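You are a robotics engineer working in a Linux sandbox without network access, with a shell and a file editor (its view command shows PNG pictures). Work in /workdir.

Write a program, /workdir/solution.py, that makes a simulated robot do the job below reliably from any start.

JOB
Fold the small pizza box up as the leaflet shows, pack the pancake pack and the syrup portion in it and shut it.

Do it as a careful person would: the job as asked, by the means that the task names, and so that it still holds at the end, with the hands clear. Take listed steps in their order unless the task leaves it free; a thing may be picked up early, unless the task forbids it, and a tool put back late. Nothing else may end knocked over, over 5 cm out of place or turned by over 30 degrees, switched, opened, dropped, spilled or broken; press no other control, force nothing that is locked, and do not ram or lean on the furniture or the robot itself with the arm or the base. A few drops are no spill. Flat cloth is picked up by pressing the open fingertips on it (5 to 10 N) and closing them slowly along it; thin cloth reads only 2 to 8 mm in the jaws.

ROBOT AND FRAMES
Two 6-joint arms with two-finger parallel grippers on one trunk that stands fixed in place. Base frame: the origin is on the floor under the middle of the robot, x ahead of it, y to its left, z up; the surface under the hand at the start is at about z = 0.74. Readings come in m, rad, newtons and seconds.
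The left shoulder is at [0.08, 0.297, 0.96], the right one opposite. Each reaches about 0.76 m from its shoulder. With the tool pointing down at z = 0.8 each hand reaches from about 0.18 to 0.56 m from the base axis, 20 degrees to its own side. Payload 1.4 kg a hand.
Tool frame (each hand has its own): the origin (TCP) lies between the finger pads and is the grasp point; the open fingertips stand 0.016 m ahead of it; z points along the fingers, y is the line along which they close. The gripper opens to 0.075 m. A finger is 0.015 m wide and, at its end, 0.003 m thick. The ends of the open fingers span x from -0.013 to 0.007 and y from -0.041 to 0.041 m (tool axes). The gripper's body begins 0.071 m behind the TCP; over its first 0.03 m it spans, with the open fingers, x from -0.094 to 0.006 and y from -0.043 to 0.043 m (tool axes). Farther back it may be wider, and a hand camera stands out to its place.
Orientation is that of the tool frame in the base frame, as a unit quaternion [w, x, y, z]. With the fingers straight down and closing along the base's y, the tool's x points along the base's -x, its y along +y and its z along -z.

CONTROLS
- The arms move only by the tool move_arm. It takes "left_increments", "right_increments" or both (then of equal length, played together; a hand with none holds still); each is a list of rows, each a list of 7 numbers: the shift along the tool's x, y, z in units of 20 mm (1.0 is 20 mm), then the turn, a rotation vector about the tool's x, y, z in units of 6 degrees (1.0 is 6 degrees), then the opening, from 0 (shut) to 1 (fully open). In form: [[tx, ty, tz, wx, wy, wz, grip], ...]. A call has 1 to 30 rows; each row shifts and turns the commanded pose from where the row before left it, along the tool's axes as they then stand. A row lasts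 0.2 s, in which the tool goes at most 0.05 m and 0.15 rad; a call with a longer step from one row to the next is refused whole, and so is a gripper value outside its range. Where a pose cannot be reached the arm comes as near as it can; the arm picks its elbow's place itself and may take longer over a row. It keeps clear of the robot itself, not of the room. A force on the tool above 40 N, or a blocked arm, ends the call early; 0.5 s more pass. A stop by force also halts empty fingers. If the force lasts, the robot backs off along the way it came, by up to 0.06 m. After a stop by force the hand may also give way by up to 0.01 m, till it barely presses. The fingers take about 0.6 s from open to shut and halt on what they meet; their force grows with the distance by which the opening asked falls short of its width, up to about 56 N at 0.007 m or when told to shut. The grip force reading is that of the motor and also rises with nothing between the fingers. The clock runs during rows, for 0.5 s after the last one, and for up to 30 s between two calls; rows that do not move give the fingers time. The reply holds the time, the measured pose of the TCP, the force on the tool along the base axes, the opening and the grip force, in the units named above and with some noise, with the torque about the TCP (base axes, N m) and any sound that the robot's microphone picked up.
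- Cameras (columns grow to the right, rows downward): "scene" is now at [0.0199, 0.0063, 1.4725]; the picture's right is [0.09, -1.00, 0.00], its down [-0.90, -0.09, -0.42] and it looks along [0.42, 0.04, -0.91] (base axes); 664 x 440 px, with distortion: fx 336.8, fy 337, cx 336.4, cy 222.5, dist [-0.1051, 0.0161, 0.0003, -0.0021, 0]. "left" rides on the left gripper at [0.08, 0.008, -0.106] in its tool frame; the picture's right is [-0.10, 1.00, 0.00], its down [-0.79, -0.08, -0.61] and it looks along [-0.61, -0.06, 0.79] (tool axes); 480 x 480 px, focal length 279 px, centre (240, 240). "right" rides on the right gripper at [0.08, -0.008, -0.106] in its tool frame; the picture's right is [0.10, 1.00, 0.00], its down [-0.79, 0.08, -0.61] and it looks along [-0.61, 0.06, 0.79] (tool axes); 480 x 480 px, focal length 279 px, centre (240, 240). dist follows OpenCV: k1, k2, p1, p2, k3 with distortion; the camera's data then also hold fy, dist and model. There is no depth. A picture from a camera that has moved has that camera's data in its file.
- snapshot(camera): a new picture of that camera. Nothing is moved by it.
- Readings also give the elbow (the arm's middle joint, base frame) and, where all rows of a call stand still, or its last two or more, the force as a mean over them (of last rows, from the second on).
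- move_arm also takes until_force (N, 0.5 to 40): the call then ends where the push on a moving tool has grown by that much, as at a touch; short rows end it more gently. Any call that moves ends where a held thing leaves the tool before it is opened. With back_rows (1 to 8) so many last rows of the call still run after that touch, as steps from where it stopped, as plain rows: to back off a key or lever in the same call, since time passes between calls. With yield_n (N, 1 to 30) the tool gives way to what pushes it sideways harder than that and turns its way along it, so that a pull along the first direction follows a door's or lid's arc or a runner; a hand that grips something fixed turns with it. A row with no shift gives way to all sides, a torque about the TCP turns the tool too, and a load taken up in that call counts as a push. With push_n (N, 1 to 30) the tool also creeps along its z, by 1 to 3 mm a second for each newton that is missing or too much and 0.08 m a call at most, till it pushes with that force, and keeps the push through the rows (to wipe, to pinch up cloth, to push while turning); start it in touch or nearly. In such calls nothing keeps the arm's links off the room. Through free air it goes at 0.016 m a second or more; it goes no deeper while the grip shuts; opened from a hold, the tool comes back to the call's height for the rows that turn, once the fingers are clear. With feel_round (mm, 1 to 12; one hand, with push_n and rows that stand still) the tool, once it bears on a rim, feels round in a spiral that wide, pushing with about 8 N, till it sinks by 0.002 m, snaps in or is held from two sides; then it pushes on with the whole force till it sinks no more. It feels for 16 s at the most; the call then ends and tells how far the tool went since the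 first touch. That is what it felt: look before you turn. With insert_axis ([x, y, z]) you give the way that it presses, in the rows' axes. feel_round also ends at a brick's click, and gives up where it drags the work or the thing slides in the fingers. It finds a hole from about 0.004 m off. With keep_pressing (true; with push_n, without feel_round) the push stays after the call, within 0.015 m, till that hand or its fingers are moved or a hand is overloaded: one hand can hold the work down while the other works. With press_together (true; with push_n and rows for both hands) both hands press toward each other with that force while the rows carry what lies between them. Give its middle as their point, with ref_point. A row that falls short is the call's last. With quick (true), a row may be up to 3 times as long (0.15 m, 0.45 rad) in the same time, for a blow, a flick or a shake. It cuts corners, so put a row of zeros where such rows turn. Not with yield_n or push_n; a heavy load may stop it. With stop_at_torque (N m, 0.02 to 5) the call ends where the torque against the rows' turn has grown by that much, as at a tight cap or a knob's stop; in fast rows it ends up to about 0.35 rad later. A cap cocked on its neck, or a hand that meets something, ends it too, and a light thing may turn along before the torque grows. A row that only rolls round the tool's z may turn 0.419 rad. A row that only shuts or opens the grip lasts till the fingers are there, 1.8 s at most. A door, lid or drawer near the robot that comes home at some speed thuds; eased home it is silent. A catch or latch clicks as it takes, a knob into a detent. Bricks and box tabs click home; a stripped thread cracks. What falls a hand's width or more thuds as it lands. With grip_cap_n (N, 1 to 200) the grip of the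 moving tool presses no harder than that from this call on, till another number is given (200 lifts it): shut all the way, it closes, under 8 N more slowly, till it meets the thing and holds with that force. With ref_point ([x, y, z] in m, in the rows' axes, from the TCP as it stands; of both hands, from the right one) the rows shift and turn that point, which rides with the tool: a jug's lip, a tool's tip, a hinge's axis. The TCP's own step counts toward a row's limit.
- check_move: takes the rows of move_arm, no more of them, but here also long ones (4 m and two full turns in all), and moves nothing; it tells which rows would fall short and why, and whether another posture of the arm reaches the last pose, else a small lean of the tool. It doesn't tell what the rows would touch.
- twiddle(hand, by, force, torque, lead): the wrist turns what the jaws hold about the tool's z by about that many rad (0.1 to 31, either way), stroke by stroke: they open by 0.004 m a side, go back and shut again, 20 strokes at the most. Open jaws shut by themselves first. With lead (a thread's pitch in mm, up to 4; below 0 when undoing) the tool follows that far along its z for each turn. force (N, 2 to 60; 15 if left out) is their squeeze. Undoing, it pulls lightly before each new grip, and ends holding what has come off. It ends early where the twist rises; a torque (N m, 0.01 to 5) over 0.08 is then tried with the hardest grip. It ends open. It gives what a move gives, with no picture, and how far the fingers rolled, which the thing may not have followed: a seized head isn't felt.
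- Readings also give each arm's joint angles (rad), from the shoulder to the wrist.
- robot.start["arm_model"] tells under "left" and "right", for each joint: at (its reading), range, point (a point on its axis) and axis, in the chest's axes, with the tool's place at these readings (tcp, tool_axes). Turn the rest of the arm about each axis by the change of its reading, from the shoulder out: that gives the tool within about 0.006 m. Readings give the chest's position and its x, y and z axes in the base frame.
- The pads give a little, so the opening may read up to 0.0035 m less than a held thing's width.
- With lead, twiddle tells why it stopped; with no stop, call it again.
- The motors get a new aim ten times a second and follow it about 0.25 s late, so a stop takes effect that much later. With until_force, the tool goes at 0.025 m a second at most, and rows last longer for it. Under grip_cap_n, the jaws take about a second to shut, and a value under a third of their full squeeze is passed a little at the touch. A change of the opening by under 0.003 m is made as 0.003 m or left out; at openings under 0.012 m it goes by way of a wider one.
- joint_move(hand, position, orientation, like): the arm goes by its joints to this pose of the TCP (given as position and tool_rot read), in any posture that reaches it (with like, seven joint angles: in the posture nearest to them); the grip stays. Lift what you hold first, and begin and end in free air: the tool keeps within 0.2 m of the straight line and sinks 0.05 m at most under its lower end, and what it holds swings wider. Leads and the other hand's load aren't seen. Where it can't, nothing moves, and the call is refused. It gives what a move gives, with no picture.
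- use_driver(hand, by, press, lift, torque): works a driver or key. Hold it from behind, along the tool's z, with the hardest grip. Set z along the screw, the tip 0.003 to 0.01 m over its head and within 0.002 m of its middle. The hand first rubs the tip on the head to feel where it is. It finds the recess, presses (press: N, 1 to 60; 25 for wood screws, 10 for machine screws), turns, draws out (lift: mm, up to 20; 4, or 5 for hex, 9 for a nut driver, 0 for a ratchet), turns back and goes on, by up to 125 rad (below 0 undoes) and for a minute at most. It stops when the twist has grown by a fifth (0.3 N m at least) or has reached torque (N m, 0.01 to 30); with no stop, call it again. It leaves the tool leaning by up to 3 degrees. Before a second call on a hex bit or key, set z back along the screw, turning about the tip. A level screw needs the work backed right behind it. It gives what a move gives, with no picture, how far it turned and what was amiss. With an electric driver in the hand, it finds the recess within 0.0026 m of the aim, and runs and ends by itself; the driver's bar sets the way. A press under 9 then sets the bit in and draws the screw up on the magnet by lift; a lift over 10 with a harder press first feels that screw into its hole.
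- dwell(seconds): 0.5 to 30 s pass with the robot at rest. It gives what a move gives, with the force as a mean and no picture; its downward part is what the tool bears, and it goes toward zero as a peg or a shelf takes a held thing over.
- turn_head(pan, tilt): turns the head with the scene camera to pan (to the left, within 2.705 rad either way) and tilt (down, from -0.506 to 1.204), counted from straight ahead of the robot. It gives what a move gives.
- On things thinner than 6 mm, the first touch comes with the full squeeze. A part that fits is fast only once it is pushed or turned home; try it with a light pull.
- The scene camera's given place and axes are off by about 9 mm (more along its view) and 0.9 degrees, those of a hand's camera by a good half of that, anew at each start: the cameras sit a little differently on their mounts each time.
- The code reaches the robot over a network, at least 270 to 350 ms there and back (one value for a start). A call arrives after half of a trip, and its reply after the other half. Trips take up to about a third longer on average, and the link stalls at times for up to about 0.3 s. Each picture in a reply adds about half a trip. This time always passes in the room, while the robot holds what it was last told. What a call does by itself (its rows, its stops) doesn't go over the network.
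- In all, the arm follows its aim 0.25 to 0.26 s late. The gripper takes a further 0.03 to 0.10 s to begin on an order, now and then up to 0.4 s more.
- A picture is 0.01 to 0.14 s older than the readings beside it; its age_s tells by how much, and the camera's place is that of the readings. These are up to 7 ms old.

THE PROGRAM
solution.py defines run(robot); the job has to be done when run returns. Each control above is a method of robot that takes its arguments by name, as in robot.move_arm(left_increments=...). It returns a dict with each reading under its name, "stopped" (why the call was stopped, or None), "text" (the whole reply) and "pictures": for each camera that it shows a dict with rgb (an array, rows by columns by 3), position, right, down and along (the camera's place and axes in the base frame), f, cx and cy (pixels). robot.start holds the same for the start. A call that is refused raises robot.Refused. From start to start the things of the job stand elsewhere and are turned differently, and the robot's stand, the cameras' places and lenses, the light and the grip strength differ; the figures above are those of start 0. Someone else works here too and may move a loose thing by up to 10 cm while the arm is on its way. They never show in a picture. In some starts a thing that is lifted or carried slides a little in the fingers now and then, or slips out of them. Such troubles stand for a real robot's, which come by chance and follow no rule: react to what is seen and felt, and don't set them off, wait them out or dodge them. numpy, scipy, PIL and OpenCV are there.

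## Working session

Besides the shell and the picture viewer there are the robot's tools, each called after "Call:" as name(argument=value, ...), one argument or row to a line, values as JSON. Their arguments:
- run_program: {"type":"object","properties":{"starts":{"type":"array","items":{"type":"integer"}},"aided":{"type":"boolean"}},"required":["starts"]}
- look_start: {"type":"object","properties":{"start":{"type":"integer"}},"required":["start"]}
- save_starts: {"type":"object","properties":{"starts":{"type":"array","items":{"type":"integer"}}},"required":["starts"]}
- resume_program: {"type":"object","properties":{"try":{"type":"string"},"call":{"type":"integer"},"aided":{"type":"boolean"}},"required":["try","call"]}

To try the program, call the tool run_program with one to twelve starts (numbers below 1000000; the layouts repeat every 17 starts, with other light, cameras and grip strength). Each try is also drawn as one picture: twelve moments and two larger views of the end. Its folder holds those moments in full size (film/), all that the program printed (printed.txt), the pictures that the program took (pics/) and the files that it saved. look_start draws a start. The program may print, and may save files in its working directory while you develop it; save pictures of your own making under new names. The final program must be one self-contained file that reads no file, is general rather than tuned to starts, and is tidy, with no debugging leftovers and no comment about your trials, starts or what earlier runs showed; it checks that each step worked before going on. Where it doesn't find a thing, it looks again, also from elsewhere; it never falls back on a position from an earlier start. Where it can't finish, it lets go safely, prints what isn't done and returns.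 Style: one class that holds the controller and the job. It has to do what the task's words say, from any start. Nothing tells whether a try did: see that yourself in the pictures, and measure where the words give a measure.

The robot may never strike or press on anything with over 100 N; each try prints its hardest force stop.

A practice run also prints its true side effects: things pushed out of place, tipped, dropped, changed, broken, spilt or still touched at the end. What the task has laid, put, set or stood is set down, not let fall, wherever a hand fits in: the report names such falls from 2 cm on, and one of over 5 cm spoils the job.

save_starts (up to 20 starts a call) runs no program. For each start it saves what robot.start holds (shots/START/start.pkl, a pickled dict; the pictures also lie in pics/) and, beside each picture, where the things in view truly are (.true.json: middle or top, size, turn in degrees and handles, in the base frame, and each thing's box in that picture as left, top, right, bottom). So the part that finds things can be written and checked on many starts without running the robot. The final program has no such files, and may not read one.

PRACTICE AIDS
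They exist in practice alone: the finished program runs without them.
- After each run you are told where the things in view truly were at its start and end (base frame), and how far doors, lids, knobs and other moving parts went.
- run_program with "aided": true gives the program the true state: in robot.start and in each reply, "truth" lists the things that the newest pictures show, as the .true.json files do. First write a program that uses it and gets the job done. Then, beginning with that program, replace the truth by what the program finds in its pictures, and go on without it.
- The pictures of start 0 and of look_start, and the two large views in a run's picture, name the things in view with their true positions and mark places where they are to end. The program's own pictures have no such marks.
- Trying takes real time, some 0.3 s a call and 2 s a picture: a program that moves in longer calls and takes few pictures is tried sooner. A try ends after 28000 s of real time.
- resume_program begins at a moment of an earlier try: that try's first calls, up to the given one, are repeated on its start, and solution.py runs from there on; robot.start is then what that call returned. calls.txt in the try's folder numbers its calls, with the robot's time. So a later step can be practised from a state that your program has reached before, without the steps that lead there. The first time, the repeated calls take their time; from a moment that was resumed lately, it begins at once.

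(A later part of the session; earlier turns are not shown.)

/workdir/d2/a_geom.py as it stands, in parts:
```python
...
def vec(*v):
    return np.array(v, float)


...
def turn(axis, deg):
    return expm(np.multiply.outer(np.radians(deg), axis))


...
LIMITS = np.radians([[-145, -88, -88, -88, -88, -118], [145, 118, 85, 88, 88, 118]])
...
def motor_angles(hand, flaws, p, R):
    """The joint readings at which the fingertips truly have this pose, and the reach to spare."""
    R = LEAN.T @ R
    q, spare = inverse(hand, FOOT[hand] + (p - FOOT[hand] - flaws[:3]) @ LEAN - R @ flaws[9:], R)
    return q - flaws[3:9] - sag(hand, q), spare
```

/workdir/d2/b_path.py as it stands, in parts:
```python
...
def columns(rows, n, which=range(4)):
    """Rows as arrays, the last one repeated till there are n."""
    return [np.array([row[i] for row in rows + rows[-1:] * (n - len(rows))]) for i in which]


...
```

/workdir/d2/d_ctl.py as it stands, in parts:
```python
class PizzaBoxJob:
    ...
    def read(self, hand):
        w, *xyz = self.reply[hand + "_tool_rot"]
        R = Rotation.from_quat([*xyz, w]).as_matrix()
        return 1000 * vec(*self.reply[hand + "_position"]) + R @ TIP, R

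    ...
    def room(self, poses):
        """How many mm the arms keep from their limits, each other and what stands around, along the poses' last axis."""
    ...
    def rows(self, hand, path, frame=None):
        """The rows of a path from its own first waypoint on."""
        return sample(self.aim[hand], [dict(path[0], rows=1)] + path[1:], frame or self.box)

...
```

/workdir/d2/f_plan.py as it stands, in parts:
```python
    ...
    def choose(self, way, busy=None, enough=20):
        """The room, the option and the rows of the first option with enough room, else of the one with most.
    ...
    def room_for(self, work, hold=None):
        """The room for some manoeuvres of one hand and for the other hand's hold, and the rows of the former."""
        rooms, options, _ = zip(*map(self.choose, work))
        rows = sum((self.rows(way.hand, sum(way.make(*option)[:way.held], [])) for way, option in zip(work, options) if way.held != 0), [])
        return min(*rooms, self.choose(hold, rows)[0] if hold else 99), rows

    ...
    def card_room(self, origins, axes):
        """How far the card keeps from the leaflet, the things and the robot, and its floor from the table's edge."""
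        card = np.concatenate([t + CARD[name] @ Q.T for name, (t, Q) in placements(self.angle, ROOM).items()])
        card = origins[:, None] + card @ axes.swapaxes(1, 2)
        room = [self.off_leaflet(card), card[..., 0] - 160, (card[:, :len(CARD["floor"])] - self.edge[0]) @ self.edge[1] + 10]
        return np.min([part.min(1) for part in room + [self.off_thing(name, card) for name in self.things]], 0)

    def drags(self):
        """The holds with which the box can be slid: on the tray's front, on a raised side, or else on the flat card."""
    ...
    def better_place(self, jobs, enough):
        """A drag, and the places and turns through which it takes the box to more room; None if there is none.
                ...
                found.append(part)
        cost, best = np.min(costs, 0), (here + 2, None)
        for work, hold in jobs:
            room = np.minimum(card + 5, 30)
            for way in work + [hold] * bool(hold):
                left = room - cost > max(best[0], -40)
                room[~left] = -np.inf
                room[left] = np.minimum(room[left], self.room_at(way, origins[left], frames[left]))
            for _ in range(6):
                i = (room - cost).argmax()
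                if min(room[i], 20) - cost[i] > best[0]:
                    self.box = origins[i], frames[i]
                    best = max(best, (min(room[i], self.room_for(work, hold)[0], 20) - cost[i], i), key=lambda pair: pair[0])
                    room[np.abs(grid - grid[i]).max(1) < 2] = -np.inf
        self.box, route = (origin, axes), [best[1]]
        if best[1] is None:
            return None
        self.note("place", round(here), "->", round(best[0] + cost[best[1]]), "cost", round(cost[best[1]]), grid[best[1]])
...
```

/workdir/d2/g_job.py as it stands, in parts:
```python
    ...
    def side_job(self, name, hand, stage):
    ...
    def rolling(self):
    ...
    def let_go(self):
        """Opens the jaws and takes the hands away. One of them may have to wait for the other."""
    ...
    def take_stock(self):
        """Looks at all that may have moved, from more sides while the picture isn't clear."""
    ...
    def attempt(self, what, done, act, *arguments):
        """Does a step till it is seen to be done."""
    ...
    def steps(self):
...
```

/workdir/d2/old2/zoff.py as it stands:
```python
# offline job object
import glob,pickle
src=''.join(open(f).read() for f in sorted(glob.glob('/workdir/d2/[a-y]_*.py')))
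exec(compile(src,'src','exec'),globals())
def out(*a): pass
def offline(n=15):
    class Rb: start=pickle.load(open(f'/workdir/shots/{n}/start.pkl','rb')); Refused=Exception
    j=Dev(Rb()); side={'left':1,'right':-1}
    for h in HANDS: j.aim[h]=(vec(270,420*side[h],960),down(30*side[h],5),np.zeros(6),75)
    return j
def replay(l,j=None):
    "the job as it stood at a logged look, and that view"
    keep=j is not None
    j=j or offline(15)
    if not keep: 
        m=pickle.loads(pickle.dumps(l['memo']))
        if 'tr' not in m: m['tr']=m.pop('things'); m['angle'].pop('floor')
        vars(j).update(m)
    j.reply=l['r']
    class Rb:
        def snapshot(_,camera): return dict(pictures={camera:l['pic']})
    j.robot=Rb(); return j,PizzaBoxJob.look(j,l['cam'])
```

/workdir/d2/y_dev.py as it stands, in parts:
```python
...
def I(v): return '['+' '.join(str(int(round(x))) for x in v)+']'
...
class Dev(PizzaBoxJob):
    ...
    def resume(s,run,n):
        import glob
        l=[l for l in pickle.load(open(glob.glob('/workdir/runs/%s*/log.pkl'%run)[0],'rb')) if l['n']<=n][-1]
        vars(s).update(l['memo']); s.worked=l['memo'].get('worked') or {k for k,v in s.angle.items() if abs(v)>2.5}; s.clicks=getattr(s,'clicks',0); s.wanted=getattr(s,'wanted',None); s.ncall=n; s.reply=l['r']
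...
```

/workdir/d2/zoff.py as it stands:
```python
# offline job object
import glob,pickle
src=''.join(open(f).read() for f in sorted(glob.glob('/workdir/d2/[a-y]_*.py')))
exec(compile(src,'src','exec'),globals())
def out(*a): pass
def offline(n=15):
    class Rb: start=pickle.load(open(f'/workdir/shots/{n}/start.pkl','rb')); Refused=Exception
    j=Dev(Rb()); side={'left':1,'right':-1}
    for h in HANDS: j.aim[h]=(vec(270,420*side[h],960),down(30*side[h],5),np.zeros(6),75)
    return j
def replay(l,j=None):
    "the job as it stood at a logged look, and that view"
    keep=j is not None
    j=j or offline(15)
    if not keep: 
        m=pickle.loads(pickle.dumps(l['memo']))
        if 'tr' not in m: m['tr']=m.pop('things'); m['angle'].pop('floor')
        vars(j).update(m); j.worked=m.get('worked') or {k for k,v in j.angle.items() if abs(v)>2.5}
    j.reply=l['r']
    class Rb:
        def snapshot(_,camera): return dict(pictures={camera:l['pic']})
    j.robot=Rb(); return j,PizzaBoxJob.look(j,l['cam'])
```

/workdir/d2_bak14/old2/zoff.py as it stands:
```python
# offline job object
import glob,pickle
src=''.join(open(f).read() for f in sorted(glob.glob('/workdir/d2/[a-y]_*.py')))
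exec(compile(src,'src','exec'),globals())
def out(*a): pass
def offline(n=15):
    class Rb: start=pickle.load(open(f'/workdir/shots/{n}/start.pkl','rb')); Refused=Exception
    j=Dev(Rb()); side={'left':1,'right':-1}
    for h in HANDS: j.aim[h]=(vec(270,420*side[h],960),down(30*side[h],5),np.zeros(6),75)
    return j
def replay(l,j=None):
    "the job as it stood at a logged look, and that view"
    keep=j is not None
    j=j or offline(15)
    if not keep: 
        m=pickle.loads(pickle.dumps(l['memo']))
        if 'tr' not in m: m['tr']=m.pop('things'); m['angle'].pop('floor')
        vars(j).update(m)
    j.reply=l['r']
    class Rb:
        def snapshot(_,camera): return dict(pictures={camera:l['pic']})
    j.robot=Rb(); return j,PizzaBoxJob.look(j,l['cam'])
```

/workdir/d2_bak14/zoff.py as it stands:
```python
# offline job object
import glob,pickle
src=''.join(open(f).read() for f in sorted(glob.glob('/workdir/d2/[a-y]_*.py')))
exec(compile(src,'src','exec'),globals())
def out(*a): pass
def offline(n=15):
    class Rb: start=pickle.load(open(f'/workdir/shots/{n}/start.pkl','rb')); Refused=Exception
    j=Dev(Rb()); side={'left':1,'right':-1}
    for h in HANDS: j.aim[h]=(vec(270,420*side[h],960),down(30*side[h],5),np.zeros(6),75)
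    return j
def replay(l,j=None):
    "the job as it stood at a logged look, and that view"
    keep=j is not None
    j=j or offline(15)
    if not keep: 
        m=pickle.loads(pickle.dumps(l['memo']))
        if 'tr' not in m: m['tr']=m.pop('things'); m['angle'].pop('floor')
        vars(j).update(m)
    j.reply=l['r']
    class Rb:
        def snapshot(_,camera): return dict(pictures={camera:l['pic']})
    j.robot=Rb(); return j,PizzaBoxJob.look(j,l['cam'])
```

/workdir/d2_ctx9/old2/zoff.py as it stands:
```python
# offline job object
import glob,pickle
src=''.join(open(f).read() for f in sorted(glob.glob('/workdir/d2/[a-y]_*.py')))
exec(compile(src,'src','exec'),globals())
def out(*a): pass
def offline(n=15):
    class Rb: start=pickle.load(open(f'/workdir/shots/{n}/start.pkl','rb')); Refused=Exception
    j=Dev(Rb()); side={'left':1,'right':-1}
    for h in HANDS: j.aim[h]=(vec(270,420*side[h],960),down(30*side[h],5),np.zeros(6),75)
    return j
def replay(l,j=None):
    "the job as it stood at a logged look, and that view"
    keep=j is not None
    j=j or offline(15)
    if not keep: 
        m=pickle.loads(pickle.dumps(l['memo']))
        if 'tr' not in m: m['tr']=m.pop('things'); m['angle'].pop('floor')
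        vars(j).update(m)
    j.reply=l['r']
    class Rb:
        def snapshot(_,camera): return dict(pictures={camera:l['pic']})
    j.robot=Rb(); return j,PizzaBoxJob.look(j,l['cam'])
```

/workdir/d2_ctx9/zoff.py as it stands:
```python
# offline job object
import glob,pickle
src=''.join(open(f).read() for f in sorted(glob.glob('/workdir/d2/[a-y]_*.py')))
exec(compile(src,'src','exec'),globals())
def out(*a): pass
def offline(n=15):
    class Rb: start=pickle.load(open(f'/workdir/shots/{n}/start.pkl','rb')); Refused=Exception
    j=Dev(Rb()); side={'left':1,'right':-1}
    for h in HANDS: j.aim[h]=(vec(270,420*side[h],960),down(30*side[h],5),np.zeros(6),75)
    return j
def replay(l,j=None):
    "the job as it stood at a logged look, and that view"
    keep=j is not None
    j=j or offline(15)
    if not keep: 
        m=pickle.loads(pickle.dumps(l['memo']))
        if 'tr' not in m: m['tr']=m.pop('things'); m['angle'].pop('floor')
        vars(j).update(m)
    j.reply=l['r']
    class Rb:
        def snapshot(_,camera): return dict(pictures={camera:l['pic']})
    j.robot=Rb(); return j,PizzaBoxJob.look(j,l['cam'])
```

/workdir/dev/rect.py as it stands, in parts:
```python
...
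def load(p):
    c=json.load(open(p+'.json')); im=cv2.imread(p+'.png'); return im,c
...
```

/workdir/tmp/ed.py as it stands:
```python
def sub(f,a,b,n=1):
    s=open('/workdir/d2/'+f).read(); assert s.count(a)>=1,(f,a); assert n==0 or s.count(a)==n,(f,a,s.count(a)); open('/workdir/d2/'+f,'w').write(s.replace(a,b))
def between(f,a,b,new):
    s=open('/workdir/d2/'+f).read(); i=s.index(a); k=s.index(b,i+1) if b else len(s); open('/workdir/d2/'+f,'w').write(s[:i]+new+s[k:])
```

```bash
cd /workdir; OMP_NUM_THREADS=1 python3 - <<'E'
exec(open('/workdir/d2/zoff.py').read())
L=pickle.load(open('/workdir/tmp/layouts.pkl','rb')); j=offline(0); vars(j).update(L[0])
j.angle.update(FW=42,IW=23,RS=66,LS=66,RF=68,LF=68,RB=68,LB=68)
print({k:I(v[0]) for k,v in j.things.items()},I(j.leaflet[0]),I(j.edge[0]))
for yaw in (150,166,182):
  for x in (340,370,400,430,460):
    o='%d %d: '%(yaw,x)
    for y in (0,50,100,150):
        j.box=vec(x,y,740),turn(Z,yaw); (w,),h=j.rolling(); m,_,rows=j.choose(w); r=j.room({w.hand:columns(rows,0)}); k=min(r,key=r.get)
        ms=[min(j.room({w.hand:columns([row],0)}).values()) for row in rows]; i=int(np.argmin(ms)); q=motor_angles('left',j.flaws['left'],*rows[i][:2])[0]
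        o+='%-34s'%('%d[%s%d@%d%s] c%d'%(j.room_for([w],h)[0],k[1][:3],m,i,' j%d'%(1+np.minimum(q-LIMITS[0],LIMITS[1]-q).argmin()) if k[1] in('joints','force') else '',j.card_room(j.box[0][None],j.box[1][None])[0]))
    print(o)
print(len(rows))
j.box=vec(359,-5,740),turn(Z,181); j.note=print; print(len(j.drags()),j.better_place([j.rolling()],12) is None)
E
```

```text
{'pancake pack': '[308 456 740]', 'syrup portion': '[252 -356 740]'} [662 187 866] [190 0 740]
150 340: 22[joi22@19 j3] c-61              17[joi17@19 j3] c-61              23[joi23@19 j3] c-61              22[pan22@4] c-61                  
150 370: 40[joi40@19 j3] c-31              35[joi35@19 j3] c-31              40[joi40@19 j3] c-31              36[pan36@4] c-31                  
150 400: 45[joi56@19 j6] c-1               45[joi54@19 j3] c-1               45[tab57@19] c-1                  49[pan49@4] c-1                   
150 430: 45[tab57@19] c21                  33[tab57@19] c28                  57[tab57@19] c28                  25[tab57@19] c26                  
150 460: 50[tab57@19] c20                  28[tab57@19] c13                  -7[tab57@19] c6                   -56[tab57@19] c0                  
166 340: -15[joi-15@21 j6] c-2             -14[joi-14@19 j3] c-2             -20[joi-20@19 j3] c-2             -11[joi-11@19 j3] c-2             
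166 370: -4[joi-4@21 j6] c4                2[joi2@19 j3] c27                 -2[joi-2@19 j3] c27               -32[joi4@19 j3] c27               
166 400: 3[joi3@19 j6] c10                 -10[joi19@19 j3] c57              -55[joi15@19 j3] c57              -112[joi21@19 j3] c57             
166 430: -66[joi9@19 j6] c18               -96[joi29@19 j6] c55              -139[joi33@19 j3] c48             -193[pan36@4] c41                 
166 460: -154[joi14@19 j6] c35             -183[joi33@19 j6] c28             -223[joi51@19 j3] c21             -275[pan47@4] c14                 
182 340: -93[joi-93@19 j6] c12             -71[joi-71@19 j6] c40             -96[joi-74@19 j4] c67             -360[joi-360@20 j4] c67           
182 370: -74[joi-74@19 j6] c39             -119[joi-51@19 j6] c59            -176[joi-22@19 j3] c97            -243[joi-39@19 j4] c97            
182 400: -160[joi-59@21 j6] c52            -203[joi-38@21 j6] c84            -258[joi-10@21 j6] c92            -322[joi-13@19 j3] c85            
182 430: -246[joi-48@22 j6] c67            -288[joi-28@22 j6] c72            -340[joi-3@21 j6] c65             -401[joi3@19 j3] c58              
182 460: -333[joi-39@22 j6] c52            -373[joi-20@22 j6] c45            -423[joi0@20 j6] c38              -482[joi21@19 j3] c29             
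73
8 True
```

```bash
cd /workdir; python3 - <<'E'
exec(open('tmp/ed.py').read())
sub('f_plan.py','            for _ in range(6):\n                i = (room - cost)','            for _ in range(24):\n                i = (room - cost)')
E
OMP_NUM_THREADS=1 python3 - <<'E'
exec(open('/workdir/d2/zoff.py').read())
L=pickle.load(open('/workdir/tmp/layouts.pkl','rb')); j=offline(13); vars(j).update(L[13]); j.note=print
j.angle.update(LS=76,RS=22); print(I(j.box[0]),{k:I(v[0]) for k,v in j.things.items()},I(j.leaflet[0]),I(j.edge[0]))
print(len(j.drags()),j.card_room(j.box[0][None],j.box[1][None]))
jobs=[j.side_job('RS',h,'fold') for h in (j.back,j.front)]; print(j.better_place(jobs,12) is None)
b=j.box
for dx,dy,t in ((20,0,0),(40,0,0),(20,0,8),(0,0,8),(0,0,16),(20,0,16)):
    j.box=b[0]+vec(dx,dy,0),turn(Z,t)@b[1]; print(dx,dy,t,[round(j.room_for(*q)[0]) for q in jobs],j.card_room(j.box[0][None],j.box[1][None]))
E
```

```text
[344 103 740] {'pancake pack': '[464 424 740]', 'syrup portion': '[408 -340 740]'} [663 -21 866] [190 0 740]
3 [-61.]
True
20 0 0 [13, -11] [-41.]
40 0 0 [33, -26] [-21.]
20 0 8 [13, -9] [-14.]
0 0 8 [-7, -9] [-34.]
0 0 16 [-9, -9] [-3.]
20 0 16 [3, -9] [17.]
```

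```bash
cd /workdir; python3 - <<'E'
exec(open('tmp/ed.py').read())
sub('f_plan.py','card[..., 0] - 160,','card[..., 0] - np.where(card[..., 2] > 830, 180, 105),')
E
(OMP_NUM_THREADS=1 python3 tmp/p1.py 30 0 13 > tmp/o1 2>&1 & OMP_NUM_THREADS=1 python3 tmp/p1.py 30 4 15; wait; cat tmp/o1) | sed -E 's/:(1[2-9]|[2-9][0-9])( |$)/\2/g' | cut -c1-330
cat d2/e3.py d2/x.sh
cat > d2/e2.py <<'E'
def experiment(j):
    j.resume(*RES); j.inset=19; j.let_go(); j.take_stock()
    for s in j.steps()[4:6]: j.attempt(*s)
E
d2/x.sh e2 111_start15 267; grep -n "^26[0-9]" runs/111_start15/calls.txt | cut -c1-100
```

```text
4 RSlb RSb LSlb(394,73,142) LSb fe(354,73,166) be(354,48,190) fl fr roll(354,173,158) seat(354,-26,166) bl(354,-26,182) back shove RW(354,-51,198) LW(354,-26,166) FL(354,-26,174) pack(394,23,158) pan[51, -614] syr[-523, 48] close 33s
15 LSlf(292,99,183):-2[for-2,] LSf(332,124,191) RSlf(372,124,199) RSf(392,99,199) fe be(412,0,159) fl fr roll seat(352,-50,159) bl(412,24,167) back shove RW(492,24,151) LW FL(492,-25,167) pack(472,0,159) pan[29, -445] syr[-327, 23] close 41s
0 RSlf RSf LSlf(339,94,213) LSf fe(379,94,181) be(419,19,165) fl fr roll(419,19,157) seat(379,-80,189) bl back shove(379,-80,181) RW(379,-105,189) LW(379,-80,157) FL(379,-80,165) pack(399,-5,149) pan[33, -424] syr[-118, 24] close 31s
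13 LSlb LSb RSlb RSb(383,103,149) fe(363,103,165) be(403,53,165) fl fr roll(403,53,157) seat(343,-46,157) bl(343,78,181) back shove RW(343,-71,197) LW(343,3,173) FL(343,3,181) pack(383,53,165) pan[67, -576] syr[-216, 44] close 36s
CAMS=('scene',)
def experiment(j):
    j.resume(*RES)
    for s in j.steps()[6:]:
        if not s[1](): j.note("==",s[0],j.ncall); s[2](*s[3:])
#!/bin/bash
# x.sh eN run call : build an experiment that resumes there
cd /workdir; cat d2/[a-y]_*.py d2/$1.py > solution.py; echo "RES=('$2',$3)" >> solution.py; python3 -c "import ast;ast.parse(open('solution.py').read())"
260:260 681.7 s move_arm
261:261 684.7 s move_arm
262:262 687.4 s move_arm
263:263 688.5 s move_arm
264:264 689.5 s joint_move
265:265 694.0 s move_arm
266:266 695.8 s move_arm
267:267 696.1 s snapshot
268:268 705.0 s move_arm
269:269 705.3 s snapshot
```

```bash
cd /workdir; ls d2; wc -l d2/*.py solution.py; tail -30 solution.py
```

```text
a_geom.py
b.sh
b_path.py
blk.py
c_card.py
c_vision.py
c_ways.py
d_ctl.py
e1.py
e2.py
e2base.txt
e3.py
e_see.py
f.sh
f_plan.py
g_job.py
lg.py
m.py
o.sh
old
old2
ovl.py
q.sh
r.sh
x.sh
y_dev.py
zoff.py
   142 d2/a_geom.py
    78 d2/b_path.py
    13 d2/blk.py
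    48 d2/c_card.py
   290 d2/c_vision.py
   263 d2/c_ways.py
   194 d2/d_ctl.py
     3 d2/e1.py
     3 d2/e2.py
     5 d2/e3.py
   202 d2/e_see.py
   149 d2/f_plan.py
   425 d2/g_job.py
    13 d2/lg.py
    11 d2/m.py
    18 d2/ovl.py
    91 d2/y_dev.py
    22 d2/zoff.py
  1886 solution.py
  3856 total
        if bad: out('  tight',bad)
    def show(s,rows,tag,halted):
        r=s.reply; s.logs.append(dict(tag=tag,n=s.ncall,memo=s.memo(),r={k:v for k,v in r.items() if k not in('pictures','truth','text')}))
        if tag in('','travel') and not halted and 'heard' not in r: return
        o='%s[%d]'%(tag,s.ncall); c,B=s.box
        for h in rows:
            p,R=s.pose(h); o+=' %s%s e%s F%s'%(h[0],I((p-c)@B),I((p-s.aim[h][0])@B),I(-vec(*r[h+'_ft_force'])@B))
            if s.width(h)>.5: o+=' w%.0f/%.0f'%(s.width(h),r[h+'_finger_force'])
            e=np.degrees(logm(R@s.aim[h][1].T))@B
            if abs(e).max()>2.5: o+=' r'+I(e)
        ex=[(k[:25],str(r[k])[:70]) for k in r if k not in s.robot.start and not any(w in k for w in('allow','mean','so far','truth','stopped'))]
        out(o,'|',s.state(),ex or '',(r['stopped'] or '')[:70])
    def resume(s,run,n):
        import glob
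        l=[l for l in pickle.load(open(glob.glob('/workdir/runs/%s*/log.pkl'%run)[0],'rb')) if l['n']<=n][-1]
        vars(s).update(l['memo']); s.worked=l['memo'].get('worked') or {k for k,v in s.angle.items() if abs(v)>2.5}; s.clicks=getattr(s,'clicks',0); s.wanted=getattr(s,'wanted',None); s.ncall=n; s.reply=l['r']
    def save(s): pickle.dump(s.logs,open('log.pkl','wb'))
def run(robot):
    j=Dev(robot); t=time.time()
    try: experiment(j)
    except Unfinished as e: out('UNFINISHED',e)
    except Exception: import traceback; out(''.join(traceback.format_exc().splitlines(True)[-9:]))
    finally: out('END robot %.0f s, real %.0f s, cpu %.0f s, calls %d'%(j.reply['time_s'],time.time()-t,time.process_time(),j.ncall)); j.save()
    if QUIET:
        try: j.show=j.audit=j.note=lambda *a:0; j.let_go(); robot.turn_head(pan=2.5,tilt=-.4)
        except Exception: pass
def experiment(j):
    j.resume(*RES); j.inset=19; j.let_go(); j.take_stock()
    for s in j.steps()[4:6]: j.attempt(*s)
RES=('111_start15',267)
```

Call:
resume_program(
  try="111_start15",
  call=267,
  aided=true,
)

```text
start 15: the program ran to its end; ended at 1026 s after 119 calls; force stops 1, the hardest at 42 N; side effects: none; picture: runs/113_start15/film.png
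truly, at the start (base frame, m): small pizza box middle [0.366, 0.077, 0.741], turned -177.0 degrees; pancake pack middle [0.451, 0.386, 0.751], turned 76.0 degrees; small pizza box inside top [0.366, 0.075, 0.743], turned -177.0 degrees; syrup portion middle [0.339, -0.407, 0.749], turned 131.0 degrees; small pizza box lid flap middle [0.384, -0.244, 0.741], turned to 0.0 degrees (shut 90.0, open 0.0); small pizza box right lid wing middle [0.282, -0.151, 0.741], turned to 0.0 degrees (shut 90.0, open 0.0); small pizza box inner wall middle [0.356, 0.246, 0.741], turned to -0.0 degrees (shut 90.0, open 0.0); small pizza box wall top middle [0.358, 0.218, 0.741], turned to -0.0 degrees (shut 90.0, open 0.0); small pizza box lid middle [0.378, -0.142, 0.741], turned to 0.0 degrees (shut 90.0, open 0.0); small pizza box right front ear middle [0.252, 0.183, 0.741], turned to -0.0 degrees (shut 90.0, open 0.0); small pizza box front wall middle [0.359, 0.189, 0.741], turned to -0.0 degrees (shut 90.0, open 0.0); small pizza box left lid wing middle [0.475, -0.14, 0.741], turned to 0.0 degrees (shut 90.0, open 0.0)
truly, at the end (base frame, m): small pizza box middle [0.405, -0.03, 0.742], turned 178.0 degrees; small pizza box inside top [0.405, -0.031, 0.743], turned 178.0 degrees; syrup portion middle [0.339, -0.407, 0.749], turned 131.0 degrees; small pizza box lid flap middle [0.394, -0.351, 0.742], turned to 0.3 degrees (shut 90.0, open 0.0); small pizza box right lid wing middle [0.301, -0.249, 0.742], turned to 0.4 degrees (shut 90.0, open 0.0); small pizza box lid middle [0.398, -0.249, 0.741], turned to 0.0 degrees (shut 90.0, open 0.0); small pizza box left lid wing middle [0.495, -0.255, 0.742], turned to 1.3 degrees (shut 90.0, open 0.0); small pizza box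 right back ear middle [0.338, -0.122, 0.774], turned to 66.8 degrees (shut 90.0, open 0.0); small pizza box back wall middle [0.402, -0.142, 0.742], turned to -0.0 degrees (shut 90.0, open 0.0); small pizza box left back ear middle [0.468, -0.13, 0.773], turned to 58.4 degrees (shut 90.0, open 0.0); small pizza box wall top middle [0.41, 0.095, 0.779], turned to 48.6 degrees (shut 90.0, open 0.0); small pizza box inner wall middle [0.409, 0.077, 0.8], turned to 46.0 degrees (shut 90.0, open 0.0); small pizza box right front ear middle [0.346, 0.064, 0.774], turned to 73.3 degrees (shut 90.0, open 0.0); small pizza box front wall middle [0.409, 0.076, 0.759], turned to 41.9 degrees (shut 90.0, open 0.0); small pizza box right side middle [0.316, -0.026, 0.766], turned to 72.8 degrees (shut 90.0, open 0.0)
truly, parts that move: small pizza box lid flap turns from 90 (shut) to 0 (open) degrees: 0 at the start, 0 to 0.3 on the way, 0.3 at the end; small pizza box right lid wing turns from 90 (shut) to 0 (open) degrees: 0 at the start, 0 to 0.4 on the way, 0.4 at the end; small pizza box inner wall turns from 90 (shut) to 0 (open) degrees: -0 at the start, -0 to 109.1 on the way, 46 at the end; small pizza box wall top turns from 90 (shut) to 0 (open) degrees: -0 at the start, -0.2 to 84.3 on the way, 48.6 at the end; small pizza box lid turns from 90 (shut) to 0 (open) degrees: 0 at the start, -0.6 to 1.4 on the way, 0 at the end; small pizza box right front ear turns from 90 (shut) to 0 (open) degrees: -0 at the start, -3.3 to 130.5 on the way, 73.3 at the end; small pizza box front wall turns from 90 (shut) to 0 (open) degrees: -0 at the start, -0.9 to 92.6 on the way, 41.9 at the end; small pizza box left lid wing turns from 90 (shut) to 0 (open) degrees: 0 at the start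, 0 to 1.7 on the way, 1.3 at the end
locking the front wall: a hand was stopped
locking the front wall: the card is not in the jaws
locking the front wall: the card is not in the jaws
locking the front wall: there is no room
locking the front wall: there is no room
```

```bash
cd /workdir; cut -c1-260 runs/113_start15/out.txt | head -150
```

```text
   see[268] box[355 25] y169 RS76 LS87 RF76 LF76 RB67 LB58 FW50 WT44 IW59 sh0.99 ERR RF+12 LF+12
  # == locking the front wall 268
   see[271] box[355 25] y169 RS76 LS76 RF76 LF76 RB67 LB58 FW50 WT44 IW59 sh0.99 ERR RF+11 LF+11
hold[272] r[-82 52 36] e[-1 2 3] F[0 0 -13] w2/58 | box[355 25] y169 RS76 LS90 RF75 LF87 RB67 LB58 FW48 WT44 IW59  
   see[276] box[355 25] y169 RS76 LS90 RF75 LF87 RB67 LB58 FW48 WT44 IW59 sh1.00 ERR RF+10
push[277] l[40 -57 61] e[3 0 -2] F[0 3 1] w75/1 | box[355 24] y169 RS76 LS90 RF109 LF89 RB67 LB58 FW84 WT37 IW53  
over[278] l[43 -63 55] e[5 6 2] F[-1 2 0] w46/1 | box[354 22] y171 t1 z0.743 RS77 LS91 RF110 LF90 RB67 LB58 FW89 WT34 IW51  
over[279] l[41 -67 52] e[2 7 27] F[-13 4 -31] w30/13 | box[354 22] y171 RS83 LS90 RF114 LF111 RB67 LB58 FW91 WT31 IW66  
take[280] l[16 -70 61] e[-23 12 49] F[-1 1 -4] r[1 5 0] | box[366 18] y169 RS82 LS91 RF96 LF89 RB67 LB58 FW78 WT50 IW51  stopped in row 2 (left hand): the force on the tool passed its limit a
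  # MISHAP a hand was stopped
   see[286] box[372 29] y170 RS75 LS75 RF76 LF76 RB67 LB58 FW51 WT46 IW56 sh0.98 ERR RF+14 LF+13 MOVED17
   see[289] box[372 29] y170 RS75 LS75 RF76 LF76 RB67 LB58 FW51 WT46 IW56 sh0.98 ERR RF+12 LF+12
hold[290] r[-100 47 50] e[-18 -3 17] F[1 -1 -3] r[-2 3 0] | box[372 29] y170 RS72 LS71 RF73 LF75 RB67 LB58 FW50 WT43 IW56  
   see[294] box[372 29] y170 RS72 LS70 RF73 LF75 RB67 LB58 FW50 WT42 IW56 sh0.98 ERR RF+13 LF+9
push[295] l[46 -52 70] e[8 8 3] F[-1 0 0] w75/0 | box[359 5] y178 t4 z0.748 RS72 LS70 RF76 LF79 RB67 LB58 FW57 WT40 IW55  
over[296] l[43 -59 63] e[5 12 8] F[0 0 0] w46/1 r[3 -1 -1] | box[358 -2] y179 t3 z0.746 RS72 LS69 RF77 LF78 RB67 LB58 FW59 WT39 IW54  
over[297] l[21 -34 55] e[-17 40 29] F[-6 -2 -16] w28/4 r[8 4 -3] | box[369 -7] y176 RS81 LS81 RF130 LF130 RB67 LB58 FW93 WT37 IW55  
take[298] l[2 -42 55] e[-37 40 43] F[-8 -1 -21] r[8 9 -2] | box[376 -10] y174 RS84 LS86 RF130 LF95 RB67 LB58 FW90 WT69 IW20  
  # MISHAP the card is not in the jaws
   see[303] box[348 23] y178 RS74 LS74 RF76 LF76 RB67 LB58 FW52 WT47 IW52 sh1.00 ERR RF+8 LF+9 MOVED23
  # place -3 -> 20 cost 1 [ 1  0 -1]
   see[306] box[348 23] y178 RS74 LS74 RF76 LF76 RB67 LB58 FW52 WT47 IW52 sh1.00 ERR RF+6 LF+8
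drag[307] r[-113 31 73] e[-24 -9 42] F[-2 -1 0] r[-4 5 0] | box[348 23] y178 RS74 LS74 RF76 LF76 RB67 LB58 FW52 WT47 IW52  
   see[310] box[348 23] y178 RS74 LS74 RF76 LF76 RB67 LB58 FW52 WT47 IW52 sh0.99 ERR LF+8
  # place -2 -> 20 cost 1 [ 1  0 -1]
drag[312] r[-113 31 75] e[-23 -9 43] F[-3 -2 0] w2/58 r[-4 6 0] | box[368 40] y178 t5 z0.761 RS74 LS73 RF75 LF75 RB67 LB58 FW52 WT46 IW52  
slide[313] r[-119 30 56] e[-30 -10 25] F[1 0 0] w2/57 r[-3 6 1] | box[395 37] y171 t2 z0.746 RS73 LS77 RF74 LF77 RB67 LB58 FW50 WT46 IW52  
   see[316] box[388 38] y171 RS73 LS73 RF74 LF74 RB67 LB58 FW50 WT46 IW52 sh0.99 ERR RF+6 LF+9 MOVED24
  # choose 7
  # route 7 5
   see[319] box[388 38] y171 RS73 LS73 RF74 LF74 RB67 LB58 FW50 WT46 IW52 sh0.73 ERR RF+6 LF+8
hold[320] r[-96 49 50] e[-15 -1 17] F[-2 -2 -2] r[-1 3 0] | box[385 38] y171 RS73 LS68 RF74 LF75 RB67 LB58 FW50 WT44 IW49  
   see[324] box[384 38] y170 RS73 LS68 RF74 LF75 RB67 LB58 FW50 WT44 IW49 sh0.99 ERR RF+6 LF+9
push[325] l[44 -49 71] e[6 11 4] F[1 1 0] w75/0 r[3 -1 -1] | box[379 8] y177 t2 z0.744 RS70 LS65 RF75 LF81 RB67 LB58 FW56 WT43 IW48  
over[326] l[42 -58 63] e[4 14 9] F[-1 -1 -1] w46/0 r[3 0 -1] | box[379 -5] y177 RS70 LS65 RF73 LF78 RB67 LB58 FW53 WT43 IW48  
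over[327] l[12 -37 57] e[-27 37 32] F[-3 -2 -14] w29/4 r[8 6 -2] | box[403 -3] y176 RS77 LS76 RF125 LF130 RB67 LB58 FW86 WT42 IW50  
take[328] l[51 -85 5] e[12 -3 -7] F[0 0 0] | box[405 -27] y178 RS73 LS72 RF73 LF74 RB67 LB58 FW41 WT49 IW46  
  # MISHAP the card is not in the jaws
   see[333] box[405 -30] y178 RS73 LS72 RF73 LF74 RB67 LB58 FW42 WT49 IW46 sh0.95 ERR RF+20 IW+5 MOVED70
  # place -69 -> 20 cost 1 [-1  1 -1]
   see[336] box[405 -30] y178 RS73 LS72 RF73 LF74 RB67 LB58 FW42 WT49 IW46 sh0.99 ERR RF+19 LF+13
drag[337] r[67 0 57] e[-24 -10 26] F[0 0 0] r[-4 5 0] | box[405 -30] y178 RS73 LS72 RF73 LF74 RB67 LB58 FW42 WT49 IW46  
   see[340] box[405 -30] y178 RS73 LS72 RF73 LF74 RB67 LB58 FW42 WT49 IW46 sh0.99 ERR RF+20 LF+12
  # place -75 -> 20 cost 1 [-1  1 -1]
drag[342] r[68 0 57] e[-23 -10 26] F[0 -1 1] r[-4 5 0] | box[405 -30] y178 RS73 LS72 RF73 LF74 RB67 LB58 FW42 WT49 IW46  
   see[345] box[405 -30] y178 RS73 LS72 RF73 LF74 RB67 LB58 FW42 WT49 IW46 sh0.99 ERR RF+20 LF+11
  # place -70 -> 20 cost 1 [-1  1 -1]
drag[347] r[68 -1 58] e[-24 -11 28] F[0 1 0] r[-4 5 0] | box[405 -30] y178 RS73 LS72 RF73 LF74 RB67 LB58 FW42 WT49 IW46  
   see[350] box[405 -30] y178 RS73 LS72 RF73 LF74 RB67 LB58 FW42 WT49 IW46 sh1.00 ERR RF+20 LF+9
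  # place -69 -> 20 cost 1 [-1  1 -1]
drag[352] r[69 0 55] e[-22 -10 25] F[0 0 0] r[-4 5 0] | box[405 -30] y178 RS73 LS72 RF73 LF74 RB67 LB58 FW42 WT49 IW46  
   see[355] box[405 -30] y178 RS73 LS72 RF73 LF74 RB67 LB58 FW42 WT49 IW46 sh0.99 ERR RF+19 LF+8
  # choose -68
  # MISHAP there is no room
   see[359] box[405 -30] y178 RS73 LS72 RF73 LF74 RB67 LB58 FW42 WT49 IW46 sh1.00 ERR RF+19 IW+7
  # place -61 -> 20 cost 1 [-1  1 -1]
   see[362] box[405 -30] y178 RS73 LS72 RF73 LF74 RB67 LB58 FW42 WT49 IW46 sh0.99 ERR RF+19 LF+13
drag[363] r[67 0 57] e[-24 -10 26] F[1 -1 0] r[-4 5 0] | box[405 -30] y178 RS73 LS72 RF73 LF74 RB67 LB58 FW42 WT49 IW46  
   see[366] box[405 -30] y178 RS73 LS72 RF73 LF74 RB67 LB58 FW42 WT49 IW46 sh0.99 ERR RF+19 LF+12
  # place -68 -> 20 cost 1 [-1  1 -1]
drag[368] r[70 0 56] e[-22 -10 25] F[0 -1 1] r[-3 5 0] | box[405 -30] y178 RS73 LS72 RF73 LF74 RB67 LB58 FW42 WT49 IW46  
   see[371] box[405 -30] y178 RS73 LS72 RF73 LF74 RB67 LB58 FW42 WT49 IW46 sh0.99 ERR RF+18 LF+10
  # place -78 -> 20 cost 1 [ 0  1 -2]
drag[373] r[69 0 57] e[-22 -10 26] F[0 -1 -1] r[-3 5 0] | box[405 -30] y178 RS73 LS72 RF73 LF74 RB67 LB58 FW42 WT49 IW46  
   see[376] box[405 -30] y178 RS73 LS72 RF73 LF74 RB67 LB58 FW42 WT49 IW46 sh0.99 ERR RF+18 LF+9
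  # place -71 -> 20 cost 1 [-1  1 -1]
drag[378] r[68 -1 57] e[-24 -11 27] F[-1 0 0] r[-3 5 0] | box[405 -30] y178 RS73 LS72 RF73 LF74 RB67 LB58 FW42 WT49 IW46  
   see[381] box[405 -30] y178 RS73 LS72 RF73 LF74 RB67 LB58 FW42 WT49 IW46 sh0.99 ERR RF+17 LF+8
  # choose -72
  # MISHAP there is no room
   see[385] box[405 -30] y178 RS73 LS72 RF73 LF74 RB67 LB58 FW42 WT49 IW46 sh1.00 ERR RF+20 IW+5
UNFINISHED locking the front wall
END robot 1020 s, real 224 s, cpu 63 s, calls 385
```

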